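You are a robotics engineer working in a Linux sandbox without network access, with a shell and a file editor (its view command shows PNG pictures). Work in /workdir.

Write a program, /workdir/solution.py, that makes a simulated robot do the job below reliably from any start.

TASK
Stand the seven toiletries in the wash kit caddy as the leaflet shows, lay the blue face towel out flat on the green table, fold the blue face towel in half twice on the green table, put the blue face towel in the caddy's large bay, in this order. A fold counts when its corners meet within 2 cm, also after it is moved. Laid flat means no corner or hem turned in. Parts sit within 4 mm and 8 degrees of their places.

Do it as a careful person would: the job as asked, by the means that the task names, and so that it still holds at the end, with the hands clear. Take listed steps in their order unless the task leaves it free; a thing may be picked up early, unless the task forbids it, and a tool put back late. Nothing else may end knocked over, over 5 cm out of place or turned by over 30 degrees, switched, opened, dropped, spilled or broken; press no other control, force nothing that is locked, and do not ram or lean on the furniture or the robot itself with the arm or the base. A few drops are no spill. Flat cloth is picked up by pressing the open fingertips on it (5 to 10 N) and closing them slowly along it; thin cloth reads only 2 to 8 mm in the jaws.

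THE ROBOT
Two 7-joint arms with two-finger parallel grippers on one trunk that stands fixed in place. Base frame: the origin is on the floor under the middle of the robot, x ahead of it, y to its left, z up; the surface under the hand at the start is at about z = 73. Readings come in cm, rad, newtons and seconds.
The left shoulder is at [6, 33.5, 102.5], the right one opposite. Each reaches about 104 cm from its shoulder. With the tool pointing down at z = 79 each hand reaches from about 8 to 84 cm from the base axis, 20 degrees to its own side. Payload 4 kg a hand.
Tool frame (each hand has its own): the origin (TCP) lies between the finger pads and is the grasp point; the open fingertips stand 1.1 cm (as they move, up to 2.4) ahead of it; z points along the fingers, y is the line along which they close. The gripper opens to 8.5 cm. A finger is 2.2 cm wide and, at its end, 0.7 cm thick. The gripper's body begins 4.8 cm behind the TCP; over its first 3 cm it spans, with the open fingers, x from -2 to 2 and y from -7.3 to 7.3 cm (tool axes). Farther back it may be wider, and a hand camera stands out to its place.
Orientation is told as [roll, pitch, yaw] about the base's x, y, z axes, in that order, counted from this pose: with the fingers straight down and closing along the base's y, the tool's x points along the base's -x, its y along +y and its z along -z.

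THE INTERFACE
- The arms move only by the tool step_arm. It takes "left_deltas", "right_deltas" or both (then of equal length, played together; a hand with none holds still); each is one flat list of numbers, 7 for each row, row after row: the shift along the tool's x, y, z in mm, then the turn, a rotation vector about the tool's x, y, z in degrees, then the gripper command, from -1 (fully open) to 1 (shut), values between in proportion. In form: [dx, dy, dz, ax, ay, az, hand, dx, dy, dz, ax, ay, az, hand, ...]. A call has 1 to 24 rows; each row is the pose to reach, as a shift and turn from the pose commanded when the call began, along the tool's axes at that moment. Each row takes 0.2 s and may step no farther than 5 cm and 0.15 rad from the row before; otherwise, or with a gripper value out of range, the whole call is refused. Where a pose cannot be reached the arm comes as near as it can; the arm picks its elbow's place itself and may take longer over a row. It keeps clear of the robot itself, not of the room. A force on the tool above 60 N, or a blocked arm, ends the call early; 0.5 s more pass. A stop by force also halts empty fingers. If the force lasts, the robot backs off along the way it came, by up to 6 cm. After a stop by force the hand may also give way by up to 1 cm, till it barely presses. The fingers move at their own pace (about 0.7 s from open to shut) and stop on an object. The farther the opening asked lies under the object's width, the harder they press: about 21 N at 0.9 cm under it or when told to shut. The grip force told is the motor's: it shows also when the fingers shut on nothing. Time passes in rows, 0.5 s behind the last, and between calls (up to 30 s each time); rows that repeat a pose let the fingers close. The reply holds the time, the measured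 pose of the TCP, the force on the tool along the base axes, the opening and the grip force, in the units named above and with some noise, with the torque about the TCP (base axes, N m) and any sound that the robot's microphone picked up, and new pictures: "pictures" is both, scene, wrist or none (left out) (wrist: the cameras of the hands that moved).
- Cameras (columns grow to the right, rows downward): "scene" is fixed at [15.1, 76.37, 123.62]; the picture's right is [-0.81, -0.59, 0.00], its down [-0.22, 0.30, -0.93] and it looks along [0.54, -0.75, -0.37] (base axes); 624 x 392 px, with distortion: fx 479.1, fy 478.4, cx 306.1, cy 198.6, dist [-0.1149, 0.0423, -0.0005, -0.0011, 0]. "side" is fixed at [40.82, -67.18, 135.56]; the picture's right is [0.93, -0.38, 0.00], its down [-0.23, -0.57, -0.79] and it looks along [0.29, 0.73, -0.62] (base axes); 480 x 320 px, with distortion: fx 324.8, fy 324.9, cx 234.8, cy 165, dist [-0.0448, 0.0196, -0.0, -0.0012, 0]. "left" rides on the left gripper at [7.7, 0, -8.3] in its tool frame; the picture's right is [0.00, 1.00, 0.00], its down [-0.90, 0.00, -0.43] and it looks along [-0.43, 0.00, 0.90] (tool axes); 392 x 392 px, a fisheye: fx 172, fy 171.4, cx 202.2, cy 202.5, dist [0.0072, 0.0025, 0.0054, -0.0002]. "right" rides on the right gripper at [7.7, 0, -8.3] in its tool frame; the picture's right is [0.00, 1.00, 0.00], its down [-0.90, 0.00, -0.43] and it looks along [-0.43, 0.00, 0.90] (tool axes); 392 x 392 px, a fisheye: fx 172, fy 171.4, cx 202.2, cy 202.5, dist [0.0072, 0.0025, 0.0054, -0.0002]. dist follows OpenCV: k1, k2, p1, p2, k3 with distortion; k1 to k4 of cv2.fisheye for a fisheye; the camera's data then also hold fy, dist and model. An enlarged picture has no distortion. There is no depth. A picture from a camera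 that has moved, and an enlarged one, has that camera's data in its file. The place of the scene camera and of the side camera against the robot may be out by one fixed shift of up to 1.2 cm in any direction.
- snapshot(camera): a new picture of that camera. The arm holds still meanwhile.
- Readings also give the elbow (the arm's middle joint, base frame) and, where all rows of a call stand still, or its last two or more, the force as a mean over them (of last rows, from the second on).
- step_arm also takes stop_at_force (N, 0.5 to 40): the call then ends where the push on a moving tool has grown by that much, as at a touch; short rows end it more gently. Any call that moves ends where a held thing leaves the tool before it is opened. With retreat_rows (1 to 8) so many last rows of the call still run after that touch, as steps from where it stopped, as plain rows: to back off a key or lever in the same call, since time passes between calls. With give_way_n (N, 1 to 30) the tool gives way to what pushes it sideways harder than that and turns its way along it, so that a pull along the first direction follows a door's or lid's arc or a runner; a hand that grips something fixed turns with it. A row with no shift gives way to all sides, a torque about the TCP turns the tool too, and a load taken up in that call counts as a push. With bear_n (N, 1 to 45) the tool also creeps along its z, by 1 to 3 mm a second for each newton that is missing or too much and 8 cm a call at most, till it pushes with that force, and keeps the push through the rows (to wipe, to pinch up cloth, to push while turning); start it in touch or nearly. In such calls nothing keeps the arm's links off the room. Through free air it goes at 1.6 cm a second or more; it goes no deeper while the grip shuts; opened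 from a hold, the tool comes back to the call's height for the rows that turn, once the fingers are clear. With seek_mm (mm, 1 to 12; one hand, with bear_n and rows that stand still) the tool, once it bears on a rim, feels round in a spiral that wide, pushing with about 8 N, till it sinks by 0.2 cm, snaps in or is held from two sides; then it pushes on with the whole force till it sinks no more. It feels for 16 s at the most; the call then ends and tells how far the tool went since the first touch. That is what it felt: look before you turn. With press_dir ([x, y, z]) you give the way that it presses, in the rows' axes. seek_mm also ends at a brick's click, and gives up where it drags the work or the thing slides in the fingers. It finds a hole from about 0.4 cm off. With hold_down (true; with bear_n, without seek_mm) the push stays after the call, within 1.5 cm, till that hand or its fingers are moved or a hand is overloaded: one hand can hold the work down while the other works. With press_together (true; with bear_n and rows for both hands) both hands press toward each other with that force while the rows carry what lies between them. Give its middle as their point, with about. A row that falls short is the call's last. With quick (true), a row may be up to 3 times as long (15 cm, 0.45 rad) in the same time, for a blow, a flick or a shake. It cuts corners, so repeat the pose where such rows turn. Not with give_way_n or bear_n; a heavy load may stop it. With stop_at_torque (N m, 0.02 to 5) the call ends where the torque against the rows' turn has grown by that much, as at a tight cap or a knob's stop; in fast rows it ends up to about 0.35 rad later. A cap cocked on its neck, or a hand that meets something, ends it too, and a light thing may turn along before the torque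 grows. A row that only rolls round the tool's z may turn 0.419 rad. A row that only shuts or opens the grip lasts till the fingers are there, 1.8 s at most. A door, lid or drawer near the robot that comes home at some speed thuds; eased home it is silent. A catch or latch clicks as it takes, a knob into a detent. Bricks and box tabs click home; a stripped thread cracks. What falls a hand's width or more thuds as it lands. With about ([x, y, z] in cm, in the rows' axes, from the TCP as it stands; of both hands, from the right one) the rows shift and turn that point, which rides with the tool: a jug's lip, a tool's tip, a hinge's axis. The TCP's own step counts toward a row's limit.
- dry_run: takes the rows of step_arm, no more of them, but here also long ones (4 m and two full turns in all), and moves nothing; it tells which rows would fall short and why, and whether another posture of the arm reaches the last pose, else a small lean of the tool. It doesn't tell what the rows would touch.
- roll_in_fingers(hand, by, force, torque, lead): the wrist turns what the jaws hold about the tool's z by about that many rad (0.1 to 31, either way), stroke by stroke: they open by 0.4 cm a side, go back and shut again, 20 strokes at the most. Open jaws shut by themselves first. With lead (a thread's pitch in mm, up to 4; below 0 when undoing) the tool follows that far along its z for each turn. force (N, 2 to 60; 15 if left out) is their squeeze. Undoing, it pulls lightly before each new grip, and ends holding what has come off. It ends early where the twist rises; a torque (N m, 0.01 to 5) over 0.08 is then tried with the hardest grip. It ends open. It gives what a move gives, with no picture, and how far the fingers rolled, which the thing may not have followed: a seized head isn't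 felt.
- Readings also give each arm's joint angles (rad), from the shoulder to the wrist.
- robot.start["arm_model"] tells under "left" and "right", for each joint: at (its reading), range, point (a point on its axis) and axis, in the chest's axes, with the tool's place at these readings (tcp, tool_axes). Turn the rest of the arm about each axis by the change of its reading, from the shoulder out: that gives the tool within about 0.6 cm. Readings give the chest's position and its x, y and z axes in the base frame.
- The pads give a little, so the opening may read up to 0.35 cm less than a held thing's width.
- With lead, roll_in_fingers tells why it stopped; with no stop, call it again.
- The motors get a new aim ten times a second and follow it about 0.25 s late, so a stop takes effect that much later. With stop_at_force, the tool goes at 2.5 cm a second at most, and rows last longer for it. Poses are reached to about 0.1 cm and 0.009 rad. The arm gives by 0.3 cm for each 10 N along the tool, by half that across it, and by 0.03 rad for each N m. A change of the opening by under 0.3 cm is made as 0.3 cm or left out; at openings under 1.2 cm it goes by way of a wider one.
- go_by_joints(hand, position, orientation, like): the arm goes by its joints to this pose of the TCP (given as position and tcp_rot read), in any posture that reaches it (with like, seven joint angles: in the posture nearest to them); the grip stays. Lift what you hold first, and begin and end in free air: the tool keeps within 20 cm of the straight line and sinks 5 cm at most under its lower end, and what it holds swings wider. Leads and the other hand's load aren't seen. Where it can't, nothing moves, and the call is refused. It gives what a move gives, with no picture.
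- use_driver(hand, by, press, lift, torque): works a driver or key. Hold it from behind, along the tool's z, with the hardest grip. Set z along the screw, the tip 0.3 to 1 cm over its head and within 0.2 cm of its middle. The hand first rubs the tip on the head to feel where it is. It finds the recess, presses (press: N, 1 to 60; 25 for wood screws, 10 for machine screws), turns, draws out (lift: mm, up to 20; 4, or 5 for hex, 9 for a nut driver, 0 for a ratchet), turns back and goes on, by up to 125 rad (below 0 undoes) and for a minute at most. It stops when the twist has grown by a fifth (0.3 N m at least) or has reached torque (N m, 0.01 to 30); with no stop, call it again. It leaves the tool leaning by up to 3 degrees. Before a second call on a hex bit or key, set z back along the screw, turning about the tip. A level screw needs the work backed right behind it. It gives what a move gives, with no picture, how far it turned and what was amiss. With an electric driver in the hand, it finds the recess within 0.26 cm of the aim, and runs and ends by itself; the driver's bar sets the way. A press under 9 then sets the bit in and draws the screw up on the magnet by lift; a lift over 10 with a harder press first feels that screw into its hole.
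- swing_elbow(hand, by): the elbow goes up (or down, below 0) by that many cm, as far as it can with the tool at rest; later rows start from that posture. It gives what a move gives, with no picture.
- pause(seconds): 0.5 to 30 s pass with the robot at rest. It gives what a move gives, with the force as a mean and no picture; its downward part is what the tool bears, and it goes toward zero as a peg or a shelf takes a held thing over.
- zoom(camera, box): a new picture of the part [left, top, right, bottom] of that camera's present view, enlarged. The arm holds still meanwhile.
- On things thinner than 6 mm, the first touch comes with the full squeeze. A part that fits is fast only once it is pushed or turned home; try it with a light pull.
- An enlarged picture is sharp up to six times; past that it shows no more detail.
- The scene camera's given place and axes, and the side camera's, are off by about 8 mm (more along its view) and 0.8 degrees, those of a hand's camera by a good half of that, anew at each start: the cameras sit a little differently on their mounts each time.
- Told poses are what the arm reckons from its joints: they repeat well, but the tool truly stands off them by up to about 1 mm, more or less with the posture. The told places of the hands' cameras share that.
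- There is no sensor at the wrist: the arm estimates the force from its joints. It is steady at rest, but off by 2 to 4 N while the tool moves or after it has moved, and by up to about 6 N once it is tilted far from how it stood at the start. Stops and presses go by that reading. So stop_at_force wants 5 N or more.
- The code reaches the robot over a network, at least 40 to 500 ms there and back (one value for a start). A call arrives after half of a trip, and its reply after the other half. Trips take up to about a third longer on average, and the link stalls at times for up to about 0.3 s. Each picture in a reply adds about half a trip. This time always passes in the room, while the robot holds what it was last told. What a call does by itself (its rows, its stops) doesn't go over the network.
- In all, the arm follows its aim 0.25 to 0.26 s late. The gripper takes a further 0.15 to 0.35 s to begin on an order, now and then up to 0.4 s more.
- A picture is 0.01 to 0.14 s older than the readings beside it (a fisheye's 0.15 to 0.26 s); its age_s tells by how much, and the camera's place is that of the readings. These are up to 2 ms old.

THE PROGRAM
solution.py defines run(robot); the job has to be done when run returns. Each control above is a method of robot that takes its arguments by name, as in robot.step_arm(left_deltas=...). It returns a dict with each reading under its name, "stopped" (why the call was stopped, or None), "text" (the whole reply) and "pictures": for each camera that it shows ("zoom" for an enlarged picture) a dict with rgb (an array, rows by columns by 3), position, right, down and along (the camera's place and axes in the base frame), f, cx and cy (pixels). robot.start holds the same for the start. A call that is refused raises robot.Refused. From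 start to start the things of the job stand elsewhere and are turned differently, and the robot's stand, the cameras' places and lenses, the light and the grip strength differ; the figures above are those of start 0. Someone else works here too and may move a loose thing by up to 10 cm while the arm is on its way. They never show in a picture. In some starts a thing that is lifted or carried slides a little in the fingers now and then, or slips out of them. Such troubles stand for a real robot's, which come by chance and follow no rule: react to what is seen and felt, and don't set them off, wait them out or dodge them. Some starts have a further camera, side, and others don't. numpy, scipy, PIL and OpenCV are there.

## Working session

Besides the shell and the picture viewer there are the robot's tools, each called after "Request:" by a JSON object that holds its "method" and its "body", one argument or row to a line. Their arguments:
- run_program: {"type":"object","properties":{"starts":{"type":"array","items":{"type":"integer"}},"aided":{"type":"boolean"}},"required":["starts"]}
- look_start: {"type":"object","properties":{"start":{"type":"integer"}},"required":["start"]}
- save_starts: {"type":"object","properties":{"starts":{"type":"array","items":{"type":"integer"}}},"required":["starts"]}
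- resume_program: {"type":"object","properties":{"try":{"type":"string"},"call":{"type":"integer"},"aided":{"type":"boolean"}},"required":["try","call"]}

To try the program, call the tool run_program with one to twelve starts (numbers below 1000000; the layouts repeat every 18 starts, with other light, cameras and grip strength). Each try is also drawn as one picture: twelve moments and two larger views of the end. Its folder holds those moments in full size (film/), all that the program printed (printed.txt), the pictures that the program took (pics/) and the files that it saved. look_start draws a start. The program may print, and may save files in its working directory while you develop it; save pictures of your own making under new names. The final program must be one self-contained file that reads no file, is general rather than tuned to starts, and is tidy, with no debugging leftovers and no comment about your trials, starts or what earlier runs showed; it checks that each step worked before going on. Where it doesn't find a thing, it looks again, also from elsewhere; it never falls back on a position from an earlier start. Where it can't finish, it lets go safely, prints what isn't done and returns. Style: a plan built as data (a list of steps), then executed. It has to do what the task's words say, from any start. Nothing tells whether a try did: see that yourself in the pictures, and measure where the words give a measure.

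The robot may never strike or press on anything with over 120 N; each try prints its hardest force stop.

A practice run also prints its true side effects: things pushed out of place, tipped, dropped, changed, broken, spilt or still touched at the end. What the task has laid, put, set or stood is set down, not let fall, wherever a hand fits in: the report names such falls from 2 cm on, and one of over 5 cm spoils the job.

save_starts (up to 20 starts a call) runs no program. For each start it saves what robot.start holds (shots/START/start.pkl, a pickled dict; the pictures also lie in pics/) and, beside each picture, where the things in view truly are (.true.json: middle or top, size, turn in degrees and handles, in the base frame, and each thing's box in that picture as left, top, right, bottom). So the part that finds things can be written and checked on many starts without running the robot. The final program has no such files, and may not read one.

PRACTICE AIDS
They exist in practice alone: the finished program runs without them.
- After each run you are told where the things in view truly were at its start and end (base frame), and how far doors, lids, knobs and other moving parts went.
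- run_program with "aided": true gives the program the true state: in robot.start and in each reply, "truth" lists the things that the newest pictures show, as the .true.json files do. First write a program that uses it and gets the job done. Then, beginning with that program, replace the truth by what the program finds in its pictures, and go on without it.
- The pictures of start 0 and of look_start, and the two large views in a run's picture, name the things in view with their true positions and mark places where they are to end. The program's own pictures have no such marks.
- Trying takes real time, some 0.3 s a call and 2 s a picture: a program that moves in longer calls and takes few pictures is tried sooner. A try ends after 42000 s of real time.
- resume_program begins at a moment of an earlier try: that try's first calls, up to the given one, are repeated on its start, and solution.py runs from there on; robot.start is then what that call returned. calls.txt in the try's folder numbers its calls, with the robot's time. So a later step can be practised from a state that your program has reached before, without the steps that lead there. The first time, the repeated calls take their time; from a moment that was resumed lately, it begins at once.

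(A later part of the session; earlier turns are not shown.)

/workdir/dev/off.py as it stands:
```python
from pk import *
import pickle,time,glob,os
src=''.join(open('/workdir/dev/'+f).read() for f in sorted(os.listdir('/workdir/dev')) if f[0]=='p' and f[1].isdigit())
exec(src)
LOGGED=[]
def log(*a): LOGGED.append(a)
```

```bash
cd /workdir && cat dev/p5_*.py
```

```text
# ---------------------------------------------------------------- seeing the towel

TOWEL = 28.5
LAYER = 0.5


def largest(mask):
    """The largest patch of a mask, with its holes filled."""
    labels, count = ndimage.label(mask)
    if count == 0:
        return mask
    return ndimage.binary_fill_holes(labels == np.argmax(np.bincount(labels[mask])))


def blue_in(job, hand, view, chart, z):
    """Where on a chart a view shows the towel's blue, with its stripes bridged; and where it shows anything."""
    blue, seen = chart.paint(view, z, job.palettes[hand].match(view, "towel"))
    blue = (chart.blurred(blue, 0.1) > 0.5) & seen & ~view.hides(job.others(), chart.at(z))
    return largest(chart.grown(chart.grown(blue, 0.8), -0.8)), seen


def cloth_in(job, hand, view, chart, z):
    """The same with its white hem: all that lies next to the blue and is not green."""
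    blue, seen = blue_in(job, hand, view, chart, z)
    around = chart.grown(blue, 5.0) & ~chart.grown(blue, 1.5) & seen
    if not around.any():
        return blue, seen
    colours = chart.blurred(chart.paint(view, z)[0], 0.07)
    colours = colours * TABLE_GREEN / np.median(colours[around], 0)
    hem = (colours @ [0.35, -1.0, 0.65] > -0.028 * colours.sum(2)) & chart.grown(blue, 1.1)
    return largest(chart.grown(chart.grown(hem | blue, -0.15), 0.15)), seen


class Shape:
    """The towel's outline from above. Its corners: near left, near right, far right, far left."""

    def __init__(self, chart, mask):
        self.chart, self.mask, self.confirmed = chart, mask, False
        self.area = mask.sum() * chart.cell ** 2
        if self.area < 60:
            raise Trouble("the towel was not found")
        self.middle = chart.xy[mask].mean(0)
        cells = max(cv2.findContours(np.uint8(mask), cv2.RETR_EXTERNAL, cv2.CHAIN_APPROX_NONE)[0], key=len)[:, 0]
        points = ndimage.gaussian_filter1d(chart.xy[cells[:, 1], cells[:, 0]], 1.0, axis=0, mode="wrap")
        way = np.r_[0, np.cumsum(np.linalg.norm(np.diff(points, axis=0), axis=1))]
        self.points = np.column_stack([np.interp(np.arange(0, way[-1], 0.1), way, values) for values in points.T])
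        angle = wrapped(np.radians(cv2.minAreaRect(np.float32(self.points))[2]), np.pi / 2)
        outward = heading(angle + np.pi * np.array([0.75, -0.75, -0.25, 0.25])).T
        self.corners = self.points[(self.points @ outward.T).argmax(0)] + 0.15 * outward
        self.sides = np.linalg.norm(self.corners - np.roll(self.corners, -1, 0), axis=1)
        self.left = unit(self.corners[3] - self.corners[2])
        self.far = -left_of(self.left)

    def is_rectangle(self, depth, width, within):
        """Whether it is a full rectangle of about this size."""
        diagonals = np.linalg.norm(self.corners[:2] - self.corners[2:], axis=1)
        misses = np.r_[self.sides - [width, depth, width, depth], (diagonals - np.hypot(depth, width)) / 1.3]
        log('rectangle',misses,round(self.area/(depth*width),3))  #DBG
        return np.abs(misses).max() < within and abs(self.area - depth * width) < 0.7 * within * (depth + width)

    def outermost(self, index, points=None):
        """One corner, as far out as any layer reaches toward the two sides that meet there."""
        points = self.points if points is None else points
        ways = np.array([self.far, self.left]) * [[1 if index > 1 else -1], [1 if index in (0, 3) else -1]]
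        near = points[np.linalg.norm(points - self.corners[index], axis=1) < 3.2]
        return (near @ ways.T).max(0) @ ways if len(near) else self.corners[index]

    def tips(self):
        """The outline's pointed places, each with how much it looks like a corner of the cloth."""
        def bend(steps):
            back, on = (np.roll(self.points, k, 0) - self.points for k in (steps, -steps))
            return np.pi - np.abs(wrapped(np.arctan2(*on.T) - np.arctan2(*back.T)))

        convex = self.chart.value(self.chart.blurred(self.mask, 0.5), self.points) < 0.45
        pointed = np.minimum((bend(6) + bend(11)) / 2, 1.45) * convex + 0.05 * bend(8)
        found = (pointed == ndimage.maximum_filter1d(pointed, 21, mode="wrap")) & (pointed > 0.4)
        return list(zip(np.flatnonzero(found), pointed[found]))

    def hem_ends(self, table_top, far_hem_bonus):
        """The two tips that seem most to be the ends of one hem: for each hand, a tip and the way into it."""
        cloth, pairs = self.chart.xy[self.mask][::25], []
        for (first, first_merit), (second, second_merit) in itertools.combinations(self.tips(), 2):
            ends = sorted((first, second), key=lambda index: -self.points[index, 1])
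            left, right = self.points[ends]
            length, slant = np.linalg.norm(left - right), abs(angle_of(left - right) - np.pi / 2)
            way_round = 0.1 * abs(wrapped(second - first, len(self.points)))
            nearer = ((cloth - right) @ left_of(left - right) > 0).mean()
            cramped = np.maximum(2.6 - table_top.room_at(self.points[ends]), 0).sum()
            if 16 < length < TOWEL + 2 and slant < 1.1:
                pairs.append((1.5 * (first_merit + second_merit) + 0.15 * length - 3.5 * max(slant - 0.4, 0)
                              - 0.1 * max(way_round - TOWEL - 2, 0) - 3 * max(min(nearer, 1 - nearer), 0.25)
                              - 1.5 * cramped + far_hem_bonus * nearer, ends))
        log('pairs',[(round(m,2),self.points[e].ravel()) for m,e in sorted(pairs)[::-1][:3]])  #DBG
        if not pairs:
            raise Trouble("no two corners of the towel were found")
        return {hand: (self.points[index], unit(np.take(self.points, [index - 12, index + 12], 0, mode="wrap").mean(0)
                                                - self.points[index]))
                for hand, index in zip(HANDS, max(pairs)[1])}


def watch_from(job, hand, middle):
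    """A view of the towel from a hand's own side."""
    return job.view_from([middle[0] + 2, middle[1] + 17 * SIDE[hand], TABLE + 31], np.pi * SIDE[hand],
                         block([*middle, TABLE + 1], [18, 18, 1]), hand)


def see_towel(job, middle):
    """Measures the towel's outline as what both hands' cameras agree on."""
    before = job.towel
    for _ in range(2):
        chart = Chart(middle - 24, middle + 24, 0.08)
        views = {hand: watch_from(job, hand, middle) for hand in HANDS}
        masks, seen = zip(*(cloth_in(job, hand, view, chart, TABLE + 0.3) for hand, view in views.items()))
        job.towel = Shape(chart, largest(np.any(masks, 0) & np.all(np.array(masks) | ~np.array(seen), 0)))
        towel_log(job)  #DBG
        if np.abs(job.towel.points - middle).max() < 20.0:
            break
        middle = job.towel.middle
    job.towel.confirmed = before is not None and np.abs(job.towel.corners - before.corners).max() < 0.4


def corner_below(job, hand, index):
    """Measures a corner of the outline anew, from the hand that holds cloth near it."""
    corner = job.towel.outermost(index)
    chart = Chart(corner - 6, corner + 6, 0.06)
    view = job.body.look(hand, block([*corner, TABLE], [6, 6, 0]))
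    cloth, seen = cloth_in(job, hand, view, chart, TABLE + 0.4)
    found = job.towel.outermost(index, chart.xy[cloth & seen])
    corner_log(index, found, corner)  #DBG
    return found if np.linalg.norm(found - corner) < 2.7 else corner


class TableTop:
    """The free part of the green table, and the middle of the place with most room for the spread towel."""

    def __init__(self, chart, free):
        self.chart = chart
        self.room = chart.cell * (ndimage.distance_transform_edt(free) - ndimage.distance_transform_edt(~free))
        all_round = ndimage.minimum_filter(self.room, round(TOWEL / chart.cell) | 1, mode="nearest")
        lacks = [3.0 - all_round, 3.0 - chart.value(all_round, chart.xy - [4.0, 0.0]),
                 *((6.5 if corner[0] < 0 else 4.5) - self.room_at(chart.xy + corner)
                   for corner in block(np.zeros(3), np.full(3, TOWEL / 2))[::2, :2]), 0.5 * (chart.xy[..., 0] - 58)]
        cost = (np.maximum(lacks, 0) ** 2).sum(0) + chart.xy @ [0.05, 0.1]
        self.work_place = next(chart.peaks(-cost, 1, 1.0))[0]

    def room_at(self, xy):
        """How far places are from the nearest thing or edge."""
        return self.chart.value(self.room, xy)


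def find_towel(job):
    """Finds the towel and, the first time, the free part of the table round it."""
    job.park("left")
    x, y = job.caddy.place[:2]
    for place in ((x - 8, y + 30), (x - 4, y + 42), (x - 14, y + 14)):
        chart = Chart((22, y + 4), (98, y + 68), 0.25)
        view = job.view_from([min(place[0], 54), place[1], TABLE + 42], -1.57, block([*place, TABLE], [42, 36, 0]))
        cloth, _ = cloth_in(job, "right", view, chart, TABLE)
        if cloth.sum() * chart.cell ** 2 > 100:
            green, seen = chart.paint(view, TABLE, job.palettes["right"].match(view, "table"))
            free = (chart.blurred(green, 0.5) > 0.3) & seen | chart.grown(cloth, 1.5)
            job.table_top = job.table_top or TableTop(chart, chart.grown(chart.grown(free, 0.6), -0.6))
            log('work place',job.table_top.work_place)  #DBG
            return see_towel(job, chart.xy[cloth].mean(0))
    raise Trouble("the towel was not found")


# ---------------------------------------------------------------- handling the towel

def towel_pose(job, hand, xy, z, yaw, lean=(0.0, 0.0)):
    """The pose that puts the shut fingertips at a place, within reach."""
    arm = job.body.arms[hand]
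    leaned = arm.in_reach(tips_at(make_pose(xy, z, yaw, lean)))
    return tips_at(make_pose(xy, z, yaw, leaned[3:5]))


class Pinch:
    """A grip on the towel's edge: one finger comes down on the table, the other on the cloth."""

    def __init__(self, job, hand, xy, inward, yaw, opening, thickness, lean):
        self.hand, self.xy, self.inward, self.opening, self.lean = hand, xy, inward, opening, lean
        tips = make_pose(xy, TABLE, yaw, lean_toward(inward, lean))
        tips[3:5] = job.body.arms[hand].in_reach(tips_at(raised(tips, 1.5), opening), level=True)[3:5]
        tilt = np.abs(axes_of(tips)[2])
        height = 1.1 * tilt[0] + max((opening / 2 + 0.7) * tilt[1], thickness - opening / 2 * tilt[1])
        self.pose = tips_at(raised(tips, height), opening)

    def still_there(self, job):
        """Whether the towel lies under the hovering hand as it was measured."""
        chart = Chart(self.xy - 5, self.xy + 5, 0.1)
        view = job.body.look(self.hand, block([*self.xy, TABLE], [5, 5, 0]))
        blue, seen = blue_in(job, self.hand, view, chart, TABLE + 0.4)
        expected = job.towel.chart.value(job.towel.mask, chart.xy) > 0.5
        log('hover',self.hand,(blue == expected)[seen].mean(),seen.mean())  #DBG
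        return (blue == expected)[seen].mean() > 0.7

    def rolling_shut(self, pose, thickness):
        """Rows that keep one fingertip still on the cloth while the other slides up to it on the table."""
        def half_way(opening, lean):
            return opening / 2 * np.append(self.inward * np.cos(lean), np.sin(lean))

        inner, rows = tips_of(pose, self.opening)[:3] + half_way(self.opening, self.lean), []
        for opening in np.arange(self.opening - 0.35, thickness + 1.19, -0.35):
            lean = np.arcsin(thickness / (opening + 0.7))
            tips = inner - half_way(opening, lean)
            leaned = make_pose(tips, tips[2], pose[5], self.pose[3:5] + lean_toward(self.inward, lean - self.lean))
            rows.append(np.append(tips_at(leaned, opening), opening))
        return rows + 2 * rows[-1:]


def press_on(job, pinches):
    """Presses the open fingertips down."""
    body, arms = job.body, job.body.arms
    for each in pinches:
        job.go(each.hand, raised(each.pose, 9.0), each.pose[5], each.opening)
        each.pose[5] = arms[each.hand].unwound(each.pose)[5]
    if not job.towel.confirmed and not all(each.still_there(job) for each in pinches):
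        raise Trouble("the towel has moved")
    body.move({each.hand: raised(each.pose, 3.0) for each in pinches}, step=2.0)
    body.follow({each.hand: raised(each.pose, 0.2) for each in pinches}, step=0.5, stop_at_force=12)
    if max(arms[each.hand].pose[2] - each.pose[2] for each in pinches) > 2.5:
        raise Trouble("something is in the way of the fingers")
    body.follow({each.hand: arms[each.hand].pose for each in pinches}, rows=3, bear_n=7)


def take_up(job, hands):
    """Eases the shut fingers off the table; tells where their tips are."""
    arms = job.body.arms
    job.body.follow({hand: raised(arms[hand].pose, 0.9) for hand in hands}, rows=2)
    log('GRIPS',[arms[hand].opening for hand in hands])  #DBG
    holds_cloth(job, hands)
    return {hand: tips_of(arms[hand].pose)[:2] for hand in hands}


def pinch(job, pinches, shift):
    """Closes the pressed fingertips slowly along the cloth, while the hands move in by `shift`."""
    press_on(job, pinches)
    job.body.follow({each.hand: shifted(job.body.arms[each.hand].pose, shift * each.inward) for each in pinches},
                    0.0, rows=8, bear_n=7)
    return take_up(job, [each.hand for each in pinches])


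def holds_cloth(job, hands):
    if min(job.body.arms[hand].opening for hand in hands) < 0.1:
        raise Trouble("the towel is not in the fingers")


def lead(job, legs, step=2.2):
    """Moves hands that hold the towel."""
    job.body.move(legs, step=step, within=1.5)
    holds_cloth(job, legs)


def let_go(job, outward, opening, sweep=0.0):
    """Opens each hand by its outer finger, strokes the pinched end flat with the inner one, and rises."""
    body, arms = job.body, job.body.arms
    body.follow({hand: shifted(arms[hand].pose, way * (opening - arms[hand].opening) / 2)
                 for hand, way in outward.items()}, opening, rows=3)
    if sweep:
        body.follow({hand: shifted(arms[hand].pose, way * sweep) for hand, way in outward.items()}, step=0.6)
    body.move({hand: arms[hand].in_reach(raised(arms[hand].pose, 7.0)) for hand in outward}, step=1.5, within=2.0)


def arc(job, hand, start, end, yaw):
    """Poses that take the fingertips over in an arch, from one place to just short of another."""
    shares = np.linspace(0, 1, 17)[1:-1]
    points = start + np.outer(shares, end - start) + np.outer(11.0 * np.sin(np.pi * shares) ** 0.9, UP)
    return [towel_pose(job, hand, point, point[2], yaw) for point in points]


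def lay_out(job):
    """Lifts the towel by the ends of one hem and draws it out over the table, that hem first."""
    towel = job.towel
    far_hem_bonus, pinches = 0.7 if towel.area < 0.8 * TOWEL ** 2 else -0.5 * job.last_way, []
    ends = towel.hem_ends(job.table_top, far_hem_bonus)
    true_ends({h: e[0] for h, e in ends.items()})  #DBG
    along = unit(ends["left"][0] - ends["right"][0])
    way = job.last_way = np.sign((towel.middle - ends["right"][0]) @ left_of(along))
    spread = way < 0
    for hand, (tip, into) in ends.items():
        turn, straight = -SIDE[hand] * way, angle_of(-SIDE[hand] * along)
        hem = heading(straight + np.clip(wrapped(angle_of(into) - turn * np.pi / 4 - straight), -0.45, 0.45))
        side, yaw = turn * left_of(hem), angle_of(-SIDE[hand] * hem) - np.pi / 2 + np.pi * SIDE[hand]
        deeper = 0.3 * (job.tries[lay_out] % 3)
        pinches.append(Pinch(job, hand, tip + 1.8 * hem + 1.2 * side, side, yaw + np.pi / 2 * SIDE[hand], 4.2, LAYER, 0.05)
                       if spread else Pinch(job, hand, tip + (1.6 + deeper) * (hem + side), hem, yaw, 5.0, LAYER, 0.1))
    held = pinch(job, pinches, 1.7 if spread else 1.0)
    x, y = job.table_top.work_place

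    def both(ahead, z, span):
        return {hand: towel_pose(job, hand, (x + way * ahead, y + SIDE[hand] * span / 2), TABLE + z,
                                 np.pi * SIDE[hand] * (1.5 if spread else 1.0),
                                 lean_toward(heading(0.0), 0.0 if spread else 0.15 * way)) for hand in HANDS}

    lead(job, {hand: raised(job.body.arms[hand].pose, 8.0) for hand in HANDS})
    lead(job, both(-13, 31, max(np.linalg.norm(held["left"] - held["right"]), 19.0)), step=1.6)
    taut = job.body.follow(both(-14.6, 31, TOWEL - (3.5 if spread else 5.5)), step=0.5, stop_at_force=14)
    job.body.rest(1.0)
    span = job.left.pose[1] - job.right.pose[1] - (0.6 if taut else 0.0)
    log('span',span,taut)  #DBG
    last = 10.0 if spread else 11.4
    legs = [both(ahead, z, span) for ahead, z in ((-14.6, 28), (-7.6, 21), (6.4, 7), (last - 1.5, 2), (last, 0.8))]
    lead(job, {hand: [poses[hand] for poses in legs] for hand in HANDS})
    if spread:
        let_go(job, dict.fromkeys(HANDS, way * heading(0.0)), 2.2, 2.0)
    else:
        for hand in sorted(HANDS, key=lambda hand: -job.body.arms[hand].opening):
            let_go(job, {hand: heading(SIDE[hand] * np.pi / 2)}, 3.5, 3.0)
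    see_towel(job, job.table_top.work_place)


def is_flat(job):
    """Whether the towel shows its full square; drawn out only once, it has to do so beyond doubt."""
    return job.towel.is_rectangle(28.6, 28.9, 1.25 if job.tries[lay_out] else 0.75)


def is_halved(job):
    return job.towel.is_rectangle(14.6, 29.0, 1.9)


def is_quartered(job):
    return job.towel.is_rectangle(14.7, 14.1, 2.2)


def fold_away(job):
    """Both hands lay the near corners on the far ones, a little to the right, where the second fold evens it out."""
    towel = job.towel
    along = unit(towel.corners[0] - towel.corners[1])
    inward = -left_of(along)
    yaws = {hand: angle_of(inward) + 1.5 * np.pi * SIDE[hand] for hand in HANDS}
    held = pinch(job, [Pinch(job, hand, corner + 1.2 * inward - 1.8 * SIDE[hand] * along, inward,
                             yaws[hand], 4.2, LAYER, 0.05) for hand, corner in zip(HANDS, towel.corners)], 1.7)
    span = np.linalg.norm(held["left"] - held["right"])

    def ends(far_left, far_right):
        left = unit(far_left - far_right)
        middle = (far_left + far_right) / 2 + 2.8 * left_of(left) - 0.6 * left
        return {hand: np.append(middle + SIDE[hand] * span / 2 * left, TABLE + 1.3) for hand in HANDS}

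    lead(job, {hand: arc(job, hand, np.append(held[hand], TABLE + 0.4), end - np.append(towel.far, 0), yaws[hand])
               for hand, end in ends(towel.corners[3], towel.corners[2]).items()}, step=4.5)
    lead(job, {hand: towel_pose(job, hand, end, end[2], yaws[hand])
               for hand, end in ends(corner_below(job, "left", 3), corner_below(job, "right", 2)).items()}, step=0.8)
    towel_log(job,'hang')  #DBG
    let_go(job, dict.fromkeys(HANDS, towel.far), 2.5, 2.0)
    see_towel(job, towel.middle + 5 * towel.far)


def fold_across(job):
    """The left hand lays the left end of the folded towel on its right end."""
    towel = job.towel
    yaw, back = angle_of(towel.far) + np.pi, 6.5
    down_left, down_right = (unit(towel.corners[near] - towel.corners[far]) for near, far in ((0, 3), (1, 2)))
    job.rise("right", TABLE + 20)
    job.go("right", shifted(job.right.pose, [-6.0, -20.0]))
    held = pinch(job, [Pinch(job, "left", towel.outermost(3) + back * down_left - 1.7 * towel.left, -towel.left,
                             yaw, 4.6, 2.2 * LAYER, 0.17)], 1.6)["left"]
    offset = (back - 0.15) * down_right + 3.9 * towel.left
    lead(job, {"left": arc(job, "left", np.append(held, TABLE + 0.5),
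                           np.append(towel.outermost(2) + offset + towel.left, TABLE + 2.5), yaw)}, step=4.5)
    lead(job, {"left": towel_pose(job, "left", corner_below(job, "left", 2) + offset, TABLE + 2.5, yaw)}, step=0.8)
    towel_log(job,'hang')  #DBG
    let_go(job, {"left": -towel.left}, 2.8, 3.5)
    see_towel(job, towel.middle - 7 * towel.left)


def put_in_bay(job):
    """The right hand takes all layers by their open edge and lays the towel in the large bay, its fold first."""
    towel, caddy, arm = job.towel, job.caddy, job.right
    if any(caddy.in_bay(hull).any() for hull in job.others()):
        raise Trouble("the large bay is not free")
    job.park("left")
    refind_caddy(job)
    towel.confirmed = False
    back, opening = 5.0, 6.0
    edge = towel.outermost(2) + back * unit(towel.corners[1] - towel.corners[2])
    grip = Pinch(job, "right", edge + (opening / 2 - 0.5) * towel.left, towel.left, angle_of(towel.far) - np.pi,
                 opening, 3.8 * LAYER, 1.5 / (opening + 0.7))
    press_on(job, [grip])
    job.body.play({"right": grip.rolling_shut(arm.pose, 3 * LAYER)}, bear_n=7)
    job.body.follow({"right": shifted(arm.pose, 0.3 * towel.left)}, 0.0, rows=4)
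    held = take_up(job, ["right"])["right"]
    if arm.opening < 1.1:
        raise Trouble("not all layers of the towel are in the fingers")
    lead(job, {"right": [towel_pose(job, "right", held + aside * towel.left, TABLE + z, arm.pose[5],
                                    lean_toward(towel.left, lean))
                         for aside, z, lean in ((1, 5, 0.4), (3, 9, 0.3), (3, 15.5, 0.2))]}, step=1.8)
    towel_log(job,'hang')  #DBG
    ahead, left = BAY_MIDDLE[0] + 7.4 - back, left_of(heading(caddy.place[2]))
    end = (held - edge) @ towel.left - 7.0
    lead(job, {"right": [towel_pose(job, "right", caddy.at((ahead, aside)), FLOOR + z, caddy.place[2] - np.pi,
                                    lean_toward(left, lean))
                         for aside, z, lean in ((6.0, 15.1, 0.2), (6.0, 11, 0.2), (2.9, 8, 0.3),
                                                (end + 1.2, 4.8, 0.4), (end, 2.0, 0.4))]}, step=1.5)
    towel_log(job,'hang')  #DBG
    job.body.move({"right": towel_pose(job, "right", caddy.at((ahead, end - 1.2)), FLOOR + 2.9, arm.pose[5])}, 4.0,
                  step=0.5, rows=5)
    towel_log(job,'hang')  #DBG
    let_go(job, {"right": -left}, 4.0, 2.5)


def lies_in_bay(job):
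    """Whether the towel lies folded between the bay's walls."""
    middle = job.caddy.at(BAY_MIDDLE)
    chart = Chart(middle[:2] - 14, middle[:2] + 14, 0.08)
    view = job.view_from(middle + 27 * UP, -np.pi, block(middle, [12, 12, 0]))
    towel_log(job,'bay')  #DBG
    shape = Shape(chart, blue_in(job, "right", view, chart, FLOOR + 3 * LAYER)[0])
    return shape.is_rectangle(13.4, 14.0, 2.4) and job.caddy.in_bay(shape.points, 0.3).all()
```

```bash
cd /workdir && cat dev/t28.py dev/t26.py dev/t24.py dev/mk.sh dev/dbg.py dev/p6_*.py
```

```text
from t26 import *
import types
seenL=set(); ims=[]
for run in sorted(glob.glob('/workdir/runs/01[345]_start*'))[::-1]:
    s=int(run[-3:])
    if s%18 in seenL or s in (234,): continue
    D=loadsel(run,lambda d:d['by'].startswith('_note<find_towel') and d['kind']=='zoom')[:1]
    if not D: continue
    seenL.add(s%18); d=D[0]; v=View(d['pic'],d['err']['right']); P=pal(run); T=d['truth']; x,y=T['wash kit caddy']['centre'][:2]
    job=types.SimpleNamespace(palettes={'right':P},others=lambda:others(d,''))
    chart=Chart((22,y+4),(98,y+68),.25); cloth,_=cloth_in(job,'right',v,chart,TABLE)
    green,seen=chart.paint(v,TABLE,P.match(v,'table')); free=(chart.blurred(green,.5)>.3)&seen|chart.grown(cloth,1.5)
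    top=TableTop(chart,chart.grown(chart.grown(free,.6),-.6)); w=top.work_place; b=np.array(T['price block']['centre'][:2]); tx=T['green table']['top'][0]
    g=np.abs(w-b)-14.25-[1.1,2.8]
    print(s,'L',s%18,'tx',tx,w,'block gap x,y',g,'caddy gap',round(w[1]-14.25-y-9.9,1),'front',round(w[0]-14.25-tx+34,1),'room',top.room_at(w+14.25*np.array([[-1,1],[-1,-1],[1,-1],[1,1]])))
    im=chart.paint(v,TABLE)[0].astype(np.uint8); im[top.room<0,0]=255; im=im.copy(); q=((w-chart.low)/.25)[::-1].astype(int); cv2.rectangle(im,tuple(map(int,q-57)),tuple(map(int,q+57)),(255,255,0),1); ims.append(label(im[::-1,::-1],s))
tile(ims,6)
from t24 import *
ims=[]
def pal(run):
    d=loadsel(run,lambda d:'calibrate<find' in d['by'] and d['n']<12)[0]; v=View(d['pic']); c=[t for k,t in d['truth'].items() if 'caddy' in k][0]['centre']
    ch=Chart(np.array(c[:2])-25,np.array(c[:2])+25,.5); col,seen=ch.paint(v,TABLE); g=seen&(col[...,1]>1.1*col[...,0])&(col[...,1]>.95*col[...,2]); K=Caddy([]); K.place=np.array([c[0],c[1],np.radians(d['truth']['wash kit caddy']['yaw']+90)]); g&=K.covers(ch.xy,6)&~K.covers(ch.xy,2.5); return Palette(np.median(col[g],0))
def others(d,nm):
    o=[]
    for t in leaflet():
        T=d['truth'].get(t.name)
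        if T and t.name!=nm and T['tilt']<10: t.stand(T['centre'][:2],np.radians(T['yaw'])+np.pi/2*0,T['centre'][2]-t.height/2); o.append(t.hull())
    return o
if __name__=='__main__':
  for run,ns,nm in (('014_start227',(136,139,143),'mouthwash bottle'),('014_start224',(297,300,303),'soap box'),('014_start225',(227,234,237),'soap box'),('014_start225',(204,211,214),'soap box'),('014_start221',(130,140,143),'mouthwash bottle'),('014_start221',(200,203,206),'mouthwash bottle'),('014_start223',(426,451,454,457),'toothpaste box'),('014_start223',(341,344,347),'toothpaste box'),('014_start219',(94,97,100),'shampoo bottle'),('014_start219',(114,146,119),'shampoo bottle'),('014_start224',(162,165,168),'lotion bottle'),('014_start227',(219,222,225),'lotion bottle')):
    run='/workdir/runs/'+run; D=loadsel(run,lambda d:d['kind']=='zoom' and d['n'] in ns); T=D[-1]['truth'][nm]
    thing=[t for t in leaflet() if t.name==nm][0]; views=[View(d['pic'],d['err']['right']) for d in D]; P=pal(run); t0=time.time()
    ways=fit_fallen(thing,views,P,np.array(T['centre'][:2])+[1,-1])
    if ways is None: print('none',run,LOGGED[-1:]); continue
    thing.foot,thing.axes=ways[0]; rw=[sum(right_way_round(thing,v,w) for v in views) for w in ways]
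    if not thing.round: thing.foot,thing.axes=ways[int(np.argmax(rw))]
    print(run[-3:],nm[:5],'err',thing.middle()-T['centre'],'tilt',round(np.degrees(np.arccos(thing.axes[2,2]))),T['tilt'],'cost',LOGGED[-1][-1],np.array(rw),thing.axes[2,:2],round(time.time()-t0,1))
    im=views[-1].rgb.copy()
    for p in views[-1].project(thing.skin()@thing.axes.T+thing.foot): cv2.circle(im,tuple(int(round(x)) for x in p),1,(255,255,0),-1)
    ims.append(cv2.resize(im,(380,380)))
  tile(ims,4)
from off import *
import sys,types
def loadsel(run,sel):
    out=[]
    with open(run+'/pics.pkl','rb') as f:
        while True:
            try: d=pickle.load(f)
            except EOFError: break
            if sel(d): d['pic']['rgb']=cv2.imdecode(np.frombuffer(d['pic']['rgb'],np.uint8),1)[...,::-1].copy(); out.append(d)
    return out
def arm_of(d):
    r=d['read']; axes=Rotation.from_euler('xyz',r['right_tcp_rot']).as_matrix()@DOWN
    return types.SimpleNamespace(axes=axes,pose=pose_of(r['right_position'],axes,0),opening=r['right_grip_width'])
if __name__=='__main__':
  for run in sorted(glob.glob('/workdir/runs/'+sys.argv[1])):
    hold=None
    for d in loadsel(run,lambda d:'picture<' in d['by']):
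        arm=arm_of(d); view=View(d['pic'],d['err']['right'])
        if 'study' in d['by'] or 'pick' in d['by']:
            t=min((t for t in d['truth'].values() if t['name'].endswith(('box','bottle'))),key=lambda t:np.linalg.norm(t['centre'][:2]-arm.pose[:2]))
            thing=[x for x in leaflet() if x.name==t['name']][0]; hold=None
            if thing.round or arm.opening>thing.size[0]-.4 and len(sys.argv)<3: continue
            c=np.array(t['centre']); yaw=angle_of(arm.axes[:,0])+(0 if arm.opening<thing.size[0]-.4 else np.pi/2)
            thing.stand(c[:2],yaw,c[2]-thing.height/2); thing.foot=fit_gripped(thing,view)
            hold=Hold(types.SimpleNamespace(right=arm),thing,arm.opening); t0=(c-arm.pose[:3])@arm.axes; print(); print(run[-12:],thing.name[:4],arm.opening,end=' ')
        if hold is None: continue
        hold.arm=arm; hold.carry_along(); s=hold.slide_of_edges(view); t=d['truth'][thing.name]
        print('|',s[:2],LOGGED[-1][-1],'true',((t['centre']-arm.pose[:3])@arm.axes-t0)[[0,2]],end=' ')
#!/bin/bash
cd /workdir; cat "$@" > solution.py; python3 -m py_compile solution.py; date


# ================= development wrapper =================
import builtins as _b, pickle as _pk, time as _tm, traceback as _tb, sys as _sys, os as _os
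np.set_printoptions(precision=2, suppress=True, linewidth=220)
_LOG = open('log.txt', 'w'); TRUTH = {}; _PICS = []; _T0 = _tm.time(); _ST = {'t': 0, 'n': 0}
def log(*a): _b.print(*a, file=_LOG, flush=True)
def _stack():
    return '<'.join(f.name for f in _tb.extract_stack()[::-1] if f.filename.endswith('solution.py') and f.name not in ('<genexpr>','look','view_from','stand_in_caddy','_stack','call','play','follow','move','run','_run','_wrapped','<lambda>'))[:60]
class _Proxy:
    def __init__(s, r):
        s._r = r; s.Refused = r.Refused; s.start = dict(r.start); s._note(r.start, 'start')
        if 'arm_model' not in s.start: log('no arm model in start')
    def _note(s, r, name):
        for t in r.get('truth') or []: TRUTH[t['name']] = t
        if 't' in r: _ST['t'] = r['t']
        if 'left_position' in r: _ST['read'] = {k: v for k, v in r.items() if k.startswith(('left_', 'right_'))}
        for c, p in (r.get('pictures') or {}).items():
            q = dict(p); q['rgb'] = cv2.imencode('.png', p['rgb'][..., ::-1])[1].tobytes()
            with open('pics.pkl', 'ab') as f: _pk.dump(dict(n=_ST['n'], t=_ST['t'], cam=_ST.get('cam', c) if c == 'zoom' else c, kind=c, by=_stack(), pic=q, truth=dict(TRUTH), read=_ST.get('read'), err={k: v.copy() for k, v in _ST.get('err', {}).items()}), f)
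    def __getattr__(s, name):
        def call(**k):
            _ST['n'] += 1; _ST['cam'] = k.get('camera')
            try: r = getattr(s._r, name)(**k)
            except s._r.Refused as e:
                _ST['n'] -= 1; log(f'  REFUSED {name} {_stack()}: {e}'); raise
            s._note(r, name); o = ''
            hs = [h for h in HANDS if h + '_deltas' in k or k.get('hand') == h]
            for h in hs:
                if h + '_position' in r: o += f" {h[0].upper()}{np.array(r[h+'_position'])}{np.degrees(r[h+'_tcp_rot']).round().astype(int)} F{np.round(r[h+'_contact_force']).astype(int)} w{r[h+'_grip_width']} g{r[h+'_grip_force']:.0f} q{np.round(r[h+'_joint angles'],1)}"
            if name != 'pause': log(f"#{_ST['n']} {_ST['t']:.0f}s {name[:4]} {_stack()}{o}" + (f" STOP {r['stopped'][:90]}" if r.get('stopped') else '') + ''.join(f' SOUND {v}' for kk, v in r.items() if 'sound' in kk or 'heard' in kk))
            return r
        return call
_init = Body.__init__
def _binit(s, r): _init(s, r); _ST['err'] = s.camera_error
Body.__init__ = _binit
def print(*a):
    log('PRINT', *a)
    if 'done' in a[0]: _b.print(*a)
_run = run
def run(robot):
    try: _run(_Proxy(robot))
    except Exception: log(_tb.format_exc()); _b.print("X")
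    log('wall', round(_tm.time() - _T0), 'sim', _ST['t'], 'cpu', round(_tm.process_time()))
import re as _re
_m = _re.search(r'start(\d+)', _os.getcwd() + ' '.join(_sys.argv)); _K = int(_m[1]) if _m else _os.getpid()
log('cwd', _os.getcwd(), _K)
def V(name, default):
    v = globals().get('VARIANTS', {}).get(name)
    if v is None: return default
    x = v[0][(_K // v[1]) % len(v[0])]; log('VARIANT', name, x); return x
def _C():
    t = TRUTH.get('blue face towel'); return None if t is None else np.array(t['own_corners'])
def towel_log(job, tag=None):
    if tag == 'hang':
        job.body.robot.snapshot(camera='scene')
    c = _C()
    if c is None: return
    t = TRUTH['blue face towel']
    log('TOWEL', tag or '', _stack().split('<')[1 if tag else 2][:11], 'c2', c[2], 'd0', c[0]-c[2], 'd1', c[1]-c[2], 'd3', c[3]-c[2], 'top', t['top_z'], 'open', t['lies_open'], 'quad', (np.array(t['corners'])-c[2])[:,:2].ravel(), 'hands', *(np.array(_ST['read'][h+'_position'])-c[2] for h in HANDS), '|')
    if not tag: log('SEEN', (job.towel.corners - c[2, :2]).ravel(), 'sides', job.towel.sides, 'area', round(job.towel.area))
    if tag == 'bay': log('BAYPOS', job.caddy.own(c).ravel() - np.tile(BAY_MIDDLE, 4))
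def true_ends(ends):
    c = _C()
    if c is None: return ends
    e = {h: np.linalg.norm(c[:, :2] - p, axis=1) for h, p in ends.items()}
    log('ENDS', {h: (int(v.argmin()), round(float(v.min()), 2)) for h, v in e.items()})
    if globals().get('FALLBACK') and (max(v.min() for v in e.values()) > 1.5 or (e['left'].argmin() - e['right'].argmin()) % 2 == 0):
        log('FALLBACK'); return {'right': c[2, :2], 'left': c[3, :2]}
    return ends
def corner_log(i, found, old):
    c = _C()
    if c is not None: log('CORNER', i, 'moved', found - old, 'err', found - c[i, :2], found - c[3 - i, :2])
def lying_log(thing):
    t = TRUTH.get(thing.name)
    if t: log('LYING', thing.name, 'err', thing.middle() - t['centre'], 'at', np.array(t['centre']), 'yaw', round(np.degrees(angle_of(thing.axes[:, 2]))), {k: v for k, v in t.items() if k in ('yaw', 'tilt')})
if 'drop_now' not in globals():
    def drop_now(hold): pass


# ---------------------------------------------------------------- the plan

def always(job):
    return True


Step = namedtuple("Step", "name action worked can_begin tries vital", defaults=(always, always, 3, True))


def make_plan(job):
    """The steps in their order. After one that is not vital has failed, the rest is still worth doing."""
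    return [Step("find the caddy", find_caddy),
            Step("match the hands' cameras", match_cameras, vital=False),
            *(Step(f"stand the {thing.name} in the caddy", partial(stand_in_caddy, thing), partial(is_stowed, thing),
                   tries=7, vital=False) for thing in job.toiletries),
            Step("find the towel", find_towel),
            Step("lay the towel out flat", lay_out, is_flat, tries=8),
            Step("fold the towel in half", fold_away, is_halved, is_flat, 4),
            Step("fold the towel in half again", fold_across, is_quartered, is_halved, 4),
            Step("put the towel in the large bay", put_in_bay, lies_in_bay, is_quartered, 4)]


def let_go_safely(job):
    """Sets down whatever the hands hold, and lifts them clear."""
    body, arms = job.body, job.body.arms
    with suppress(Trouble):
        if job.hold is not None:
            job.hold.put_aside()
    pinching = [hand for hand in HANDS if arms[hand].asked < 1.0]
    with suppress(Trouble):
        if pinching:
            body.follow({hand: raised(arms[hand].pose, min(0.0, RIM + 4.5 - arms[hand].pose[2])) for hand in pinching},
                        step=2.0)
            let_go(job, dict.fromkeys(pinching, np.zeros(2)), 4.0)
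    for hand in HANDS:
        with suppress(Trouble):
            job.rise(hand, TABLE + 20)


def attempt(job, step):
    """Tries a step once and checks it; tells whether it worked."""
    try:
        step.action(job)
        if step.worked(job):
            return True
        print(f"{step.name}: the check failed")
    except Trouble as trouble:
        print(f"{step.name}: {trouble}")
        let_go_safely(job)
        with suppress(Trouble):
            if job.towel is not None:
                find_towel(job)
    job.tries[step.action] += 1
    return False


def execute(job, plan):
    """Works through the plan, going back where a step's starting state is lost; returns the steps not done."""
    index, skipped = 0, []
    while index < len(plan):
        step = plan[index]
        if job.tries[step.action] >= step.tries:
            if step.vital:
                break
            skipped.append(step)
            index += 1
        elif not step.can_begin(job):
            index -= 1
        elif attempt(job, step):
            index += 1
    return skipped + plan[index:]


def run(robot):
    job = Job(robot)
    not_done = execute(job, make_plan(job))
    let_go_safely(job)
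    for step in not_done:
        print("not done:", step.name)
    if not not_done:
        print("all steps are done")
```

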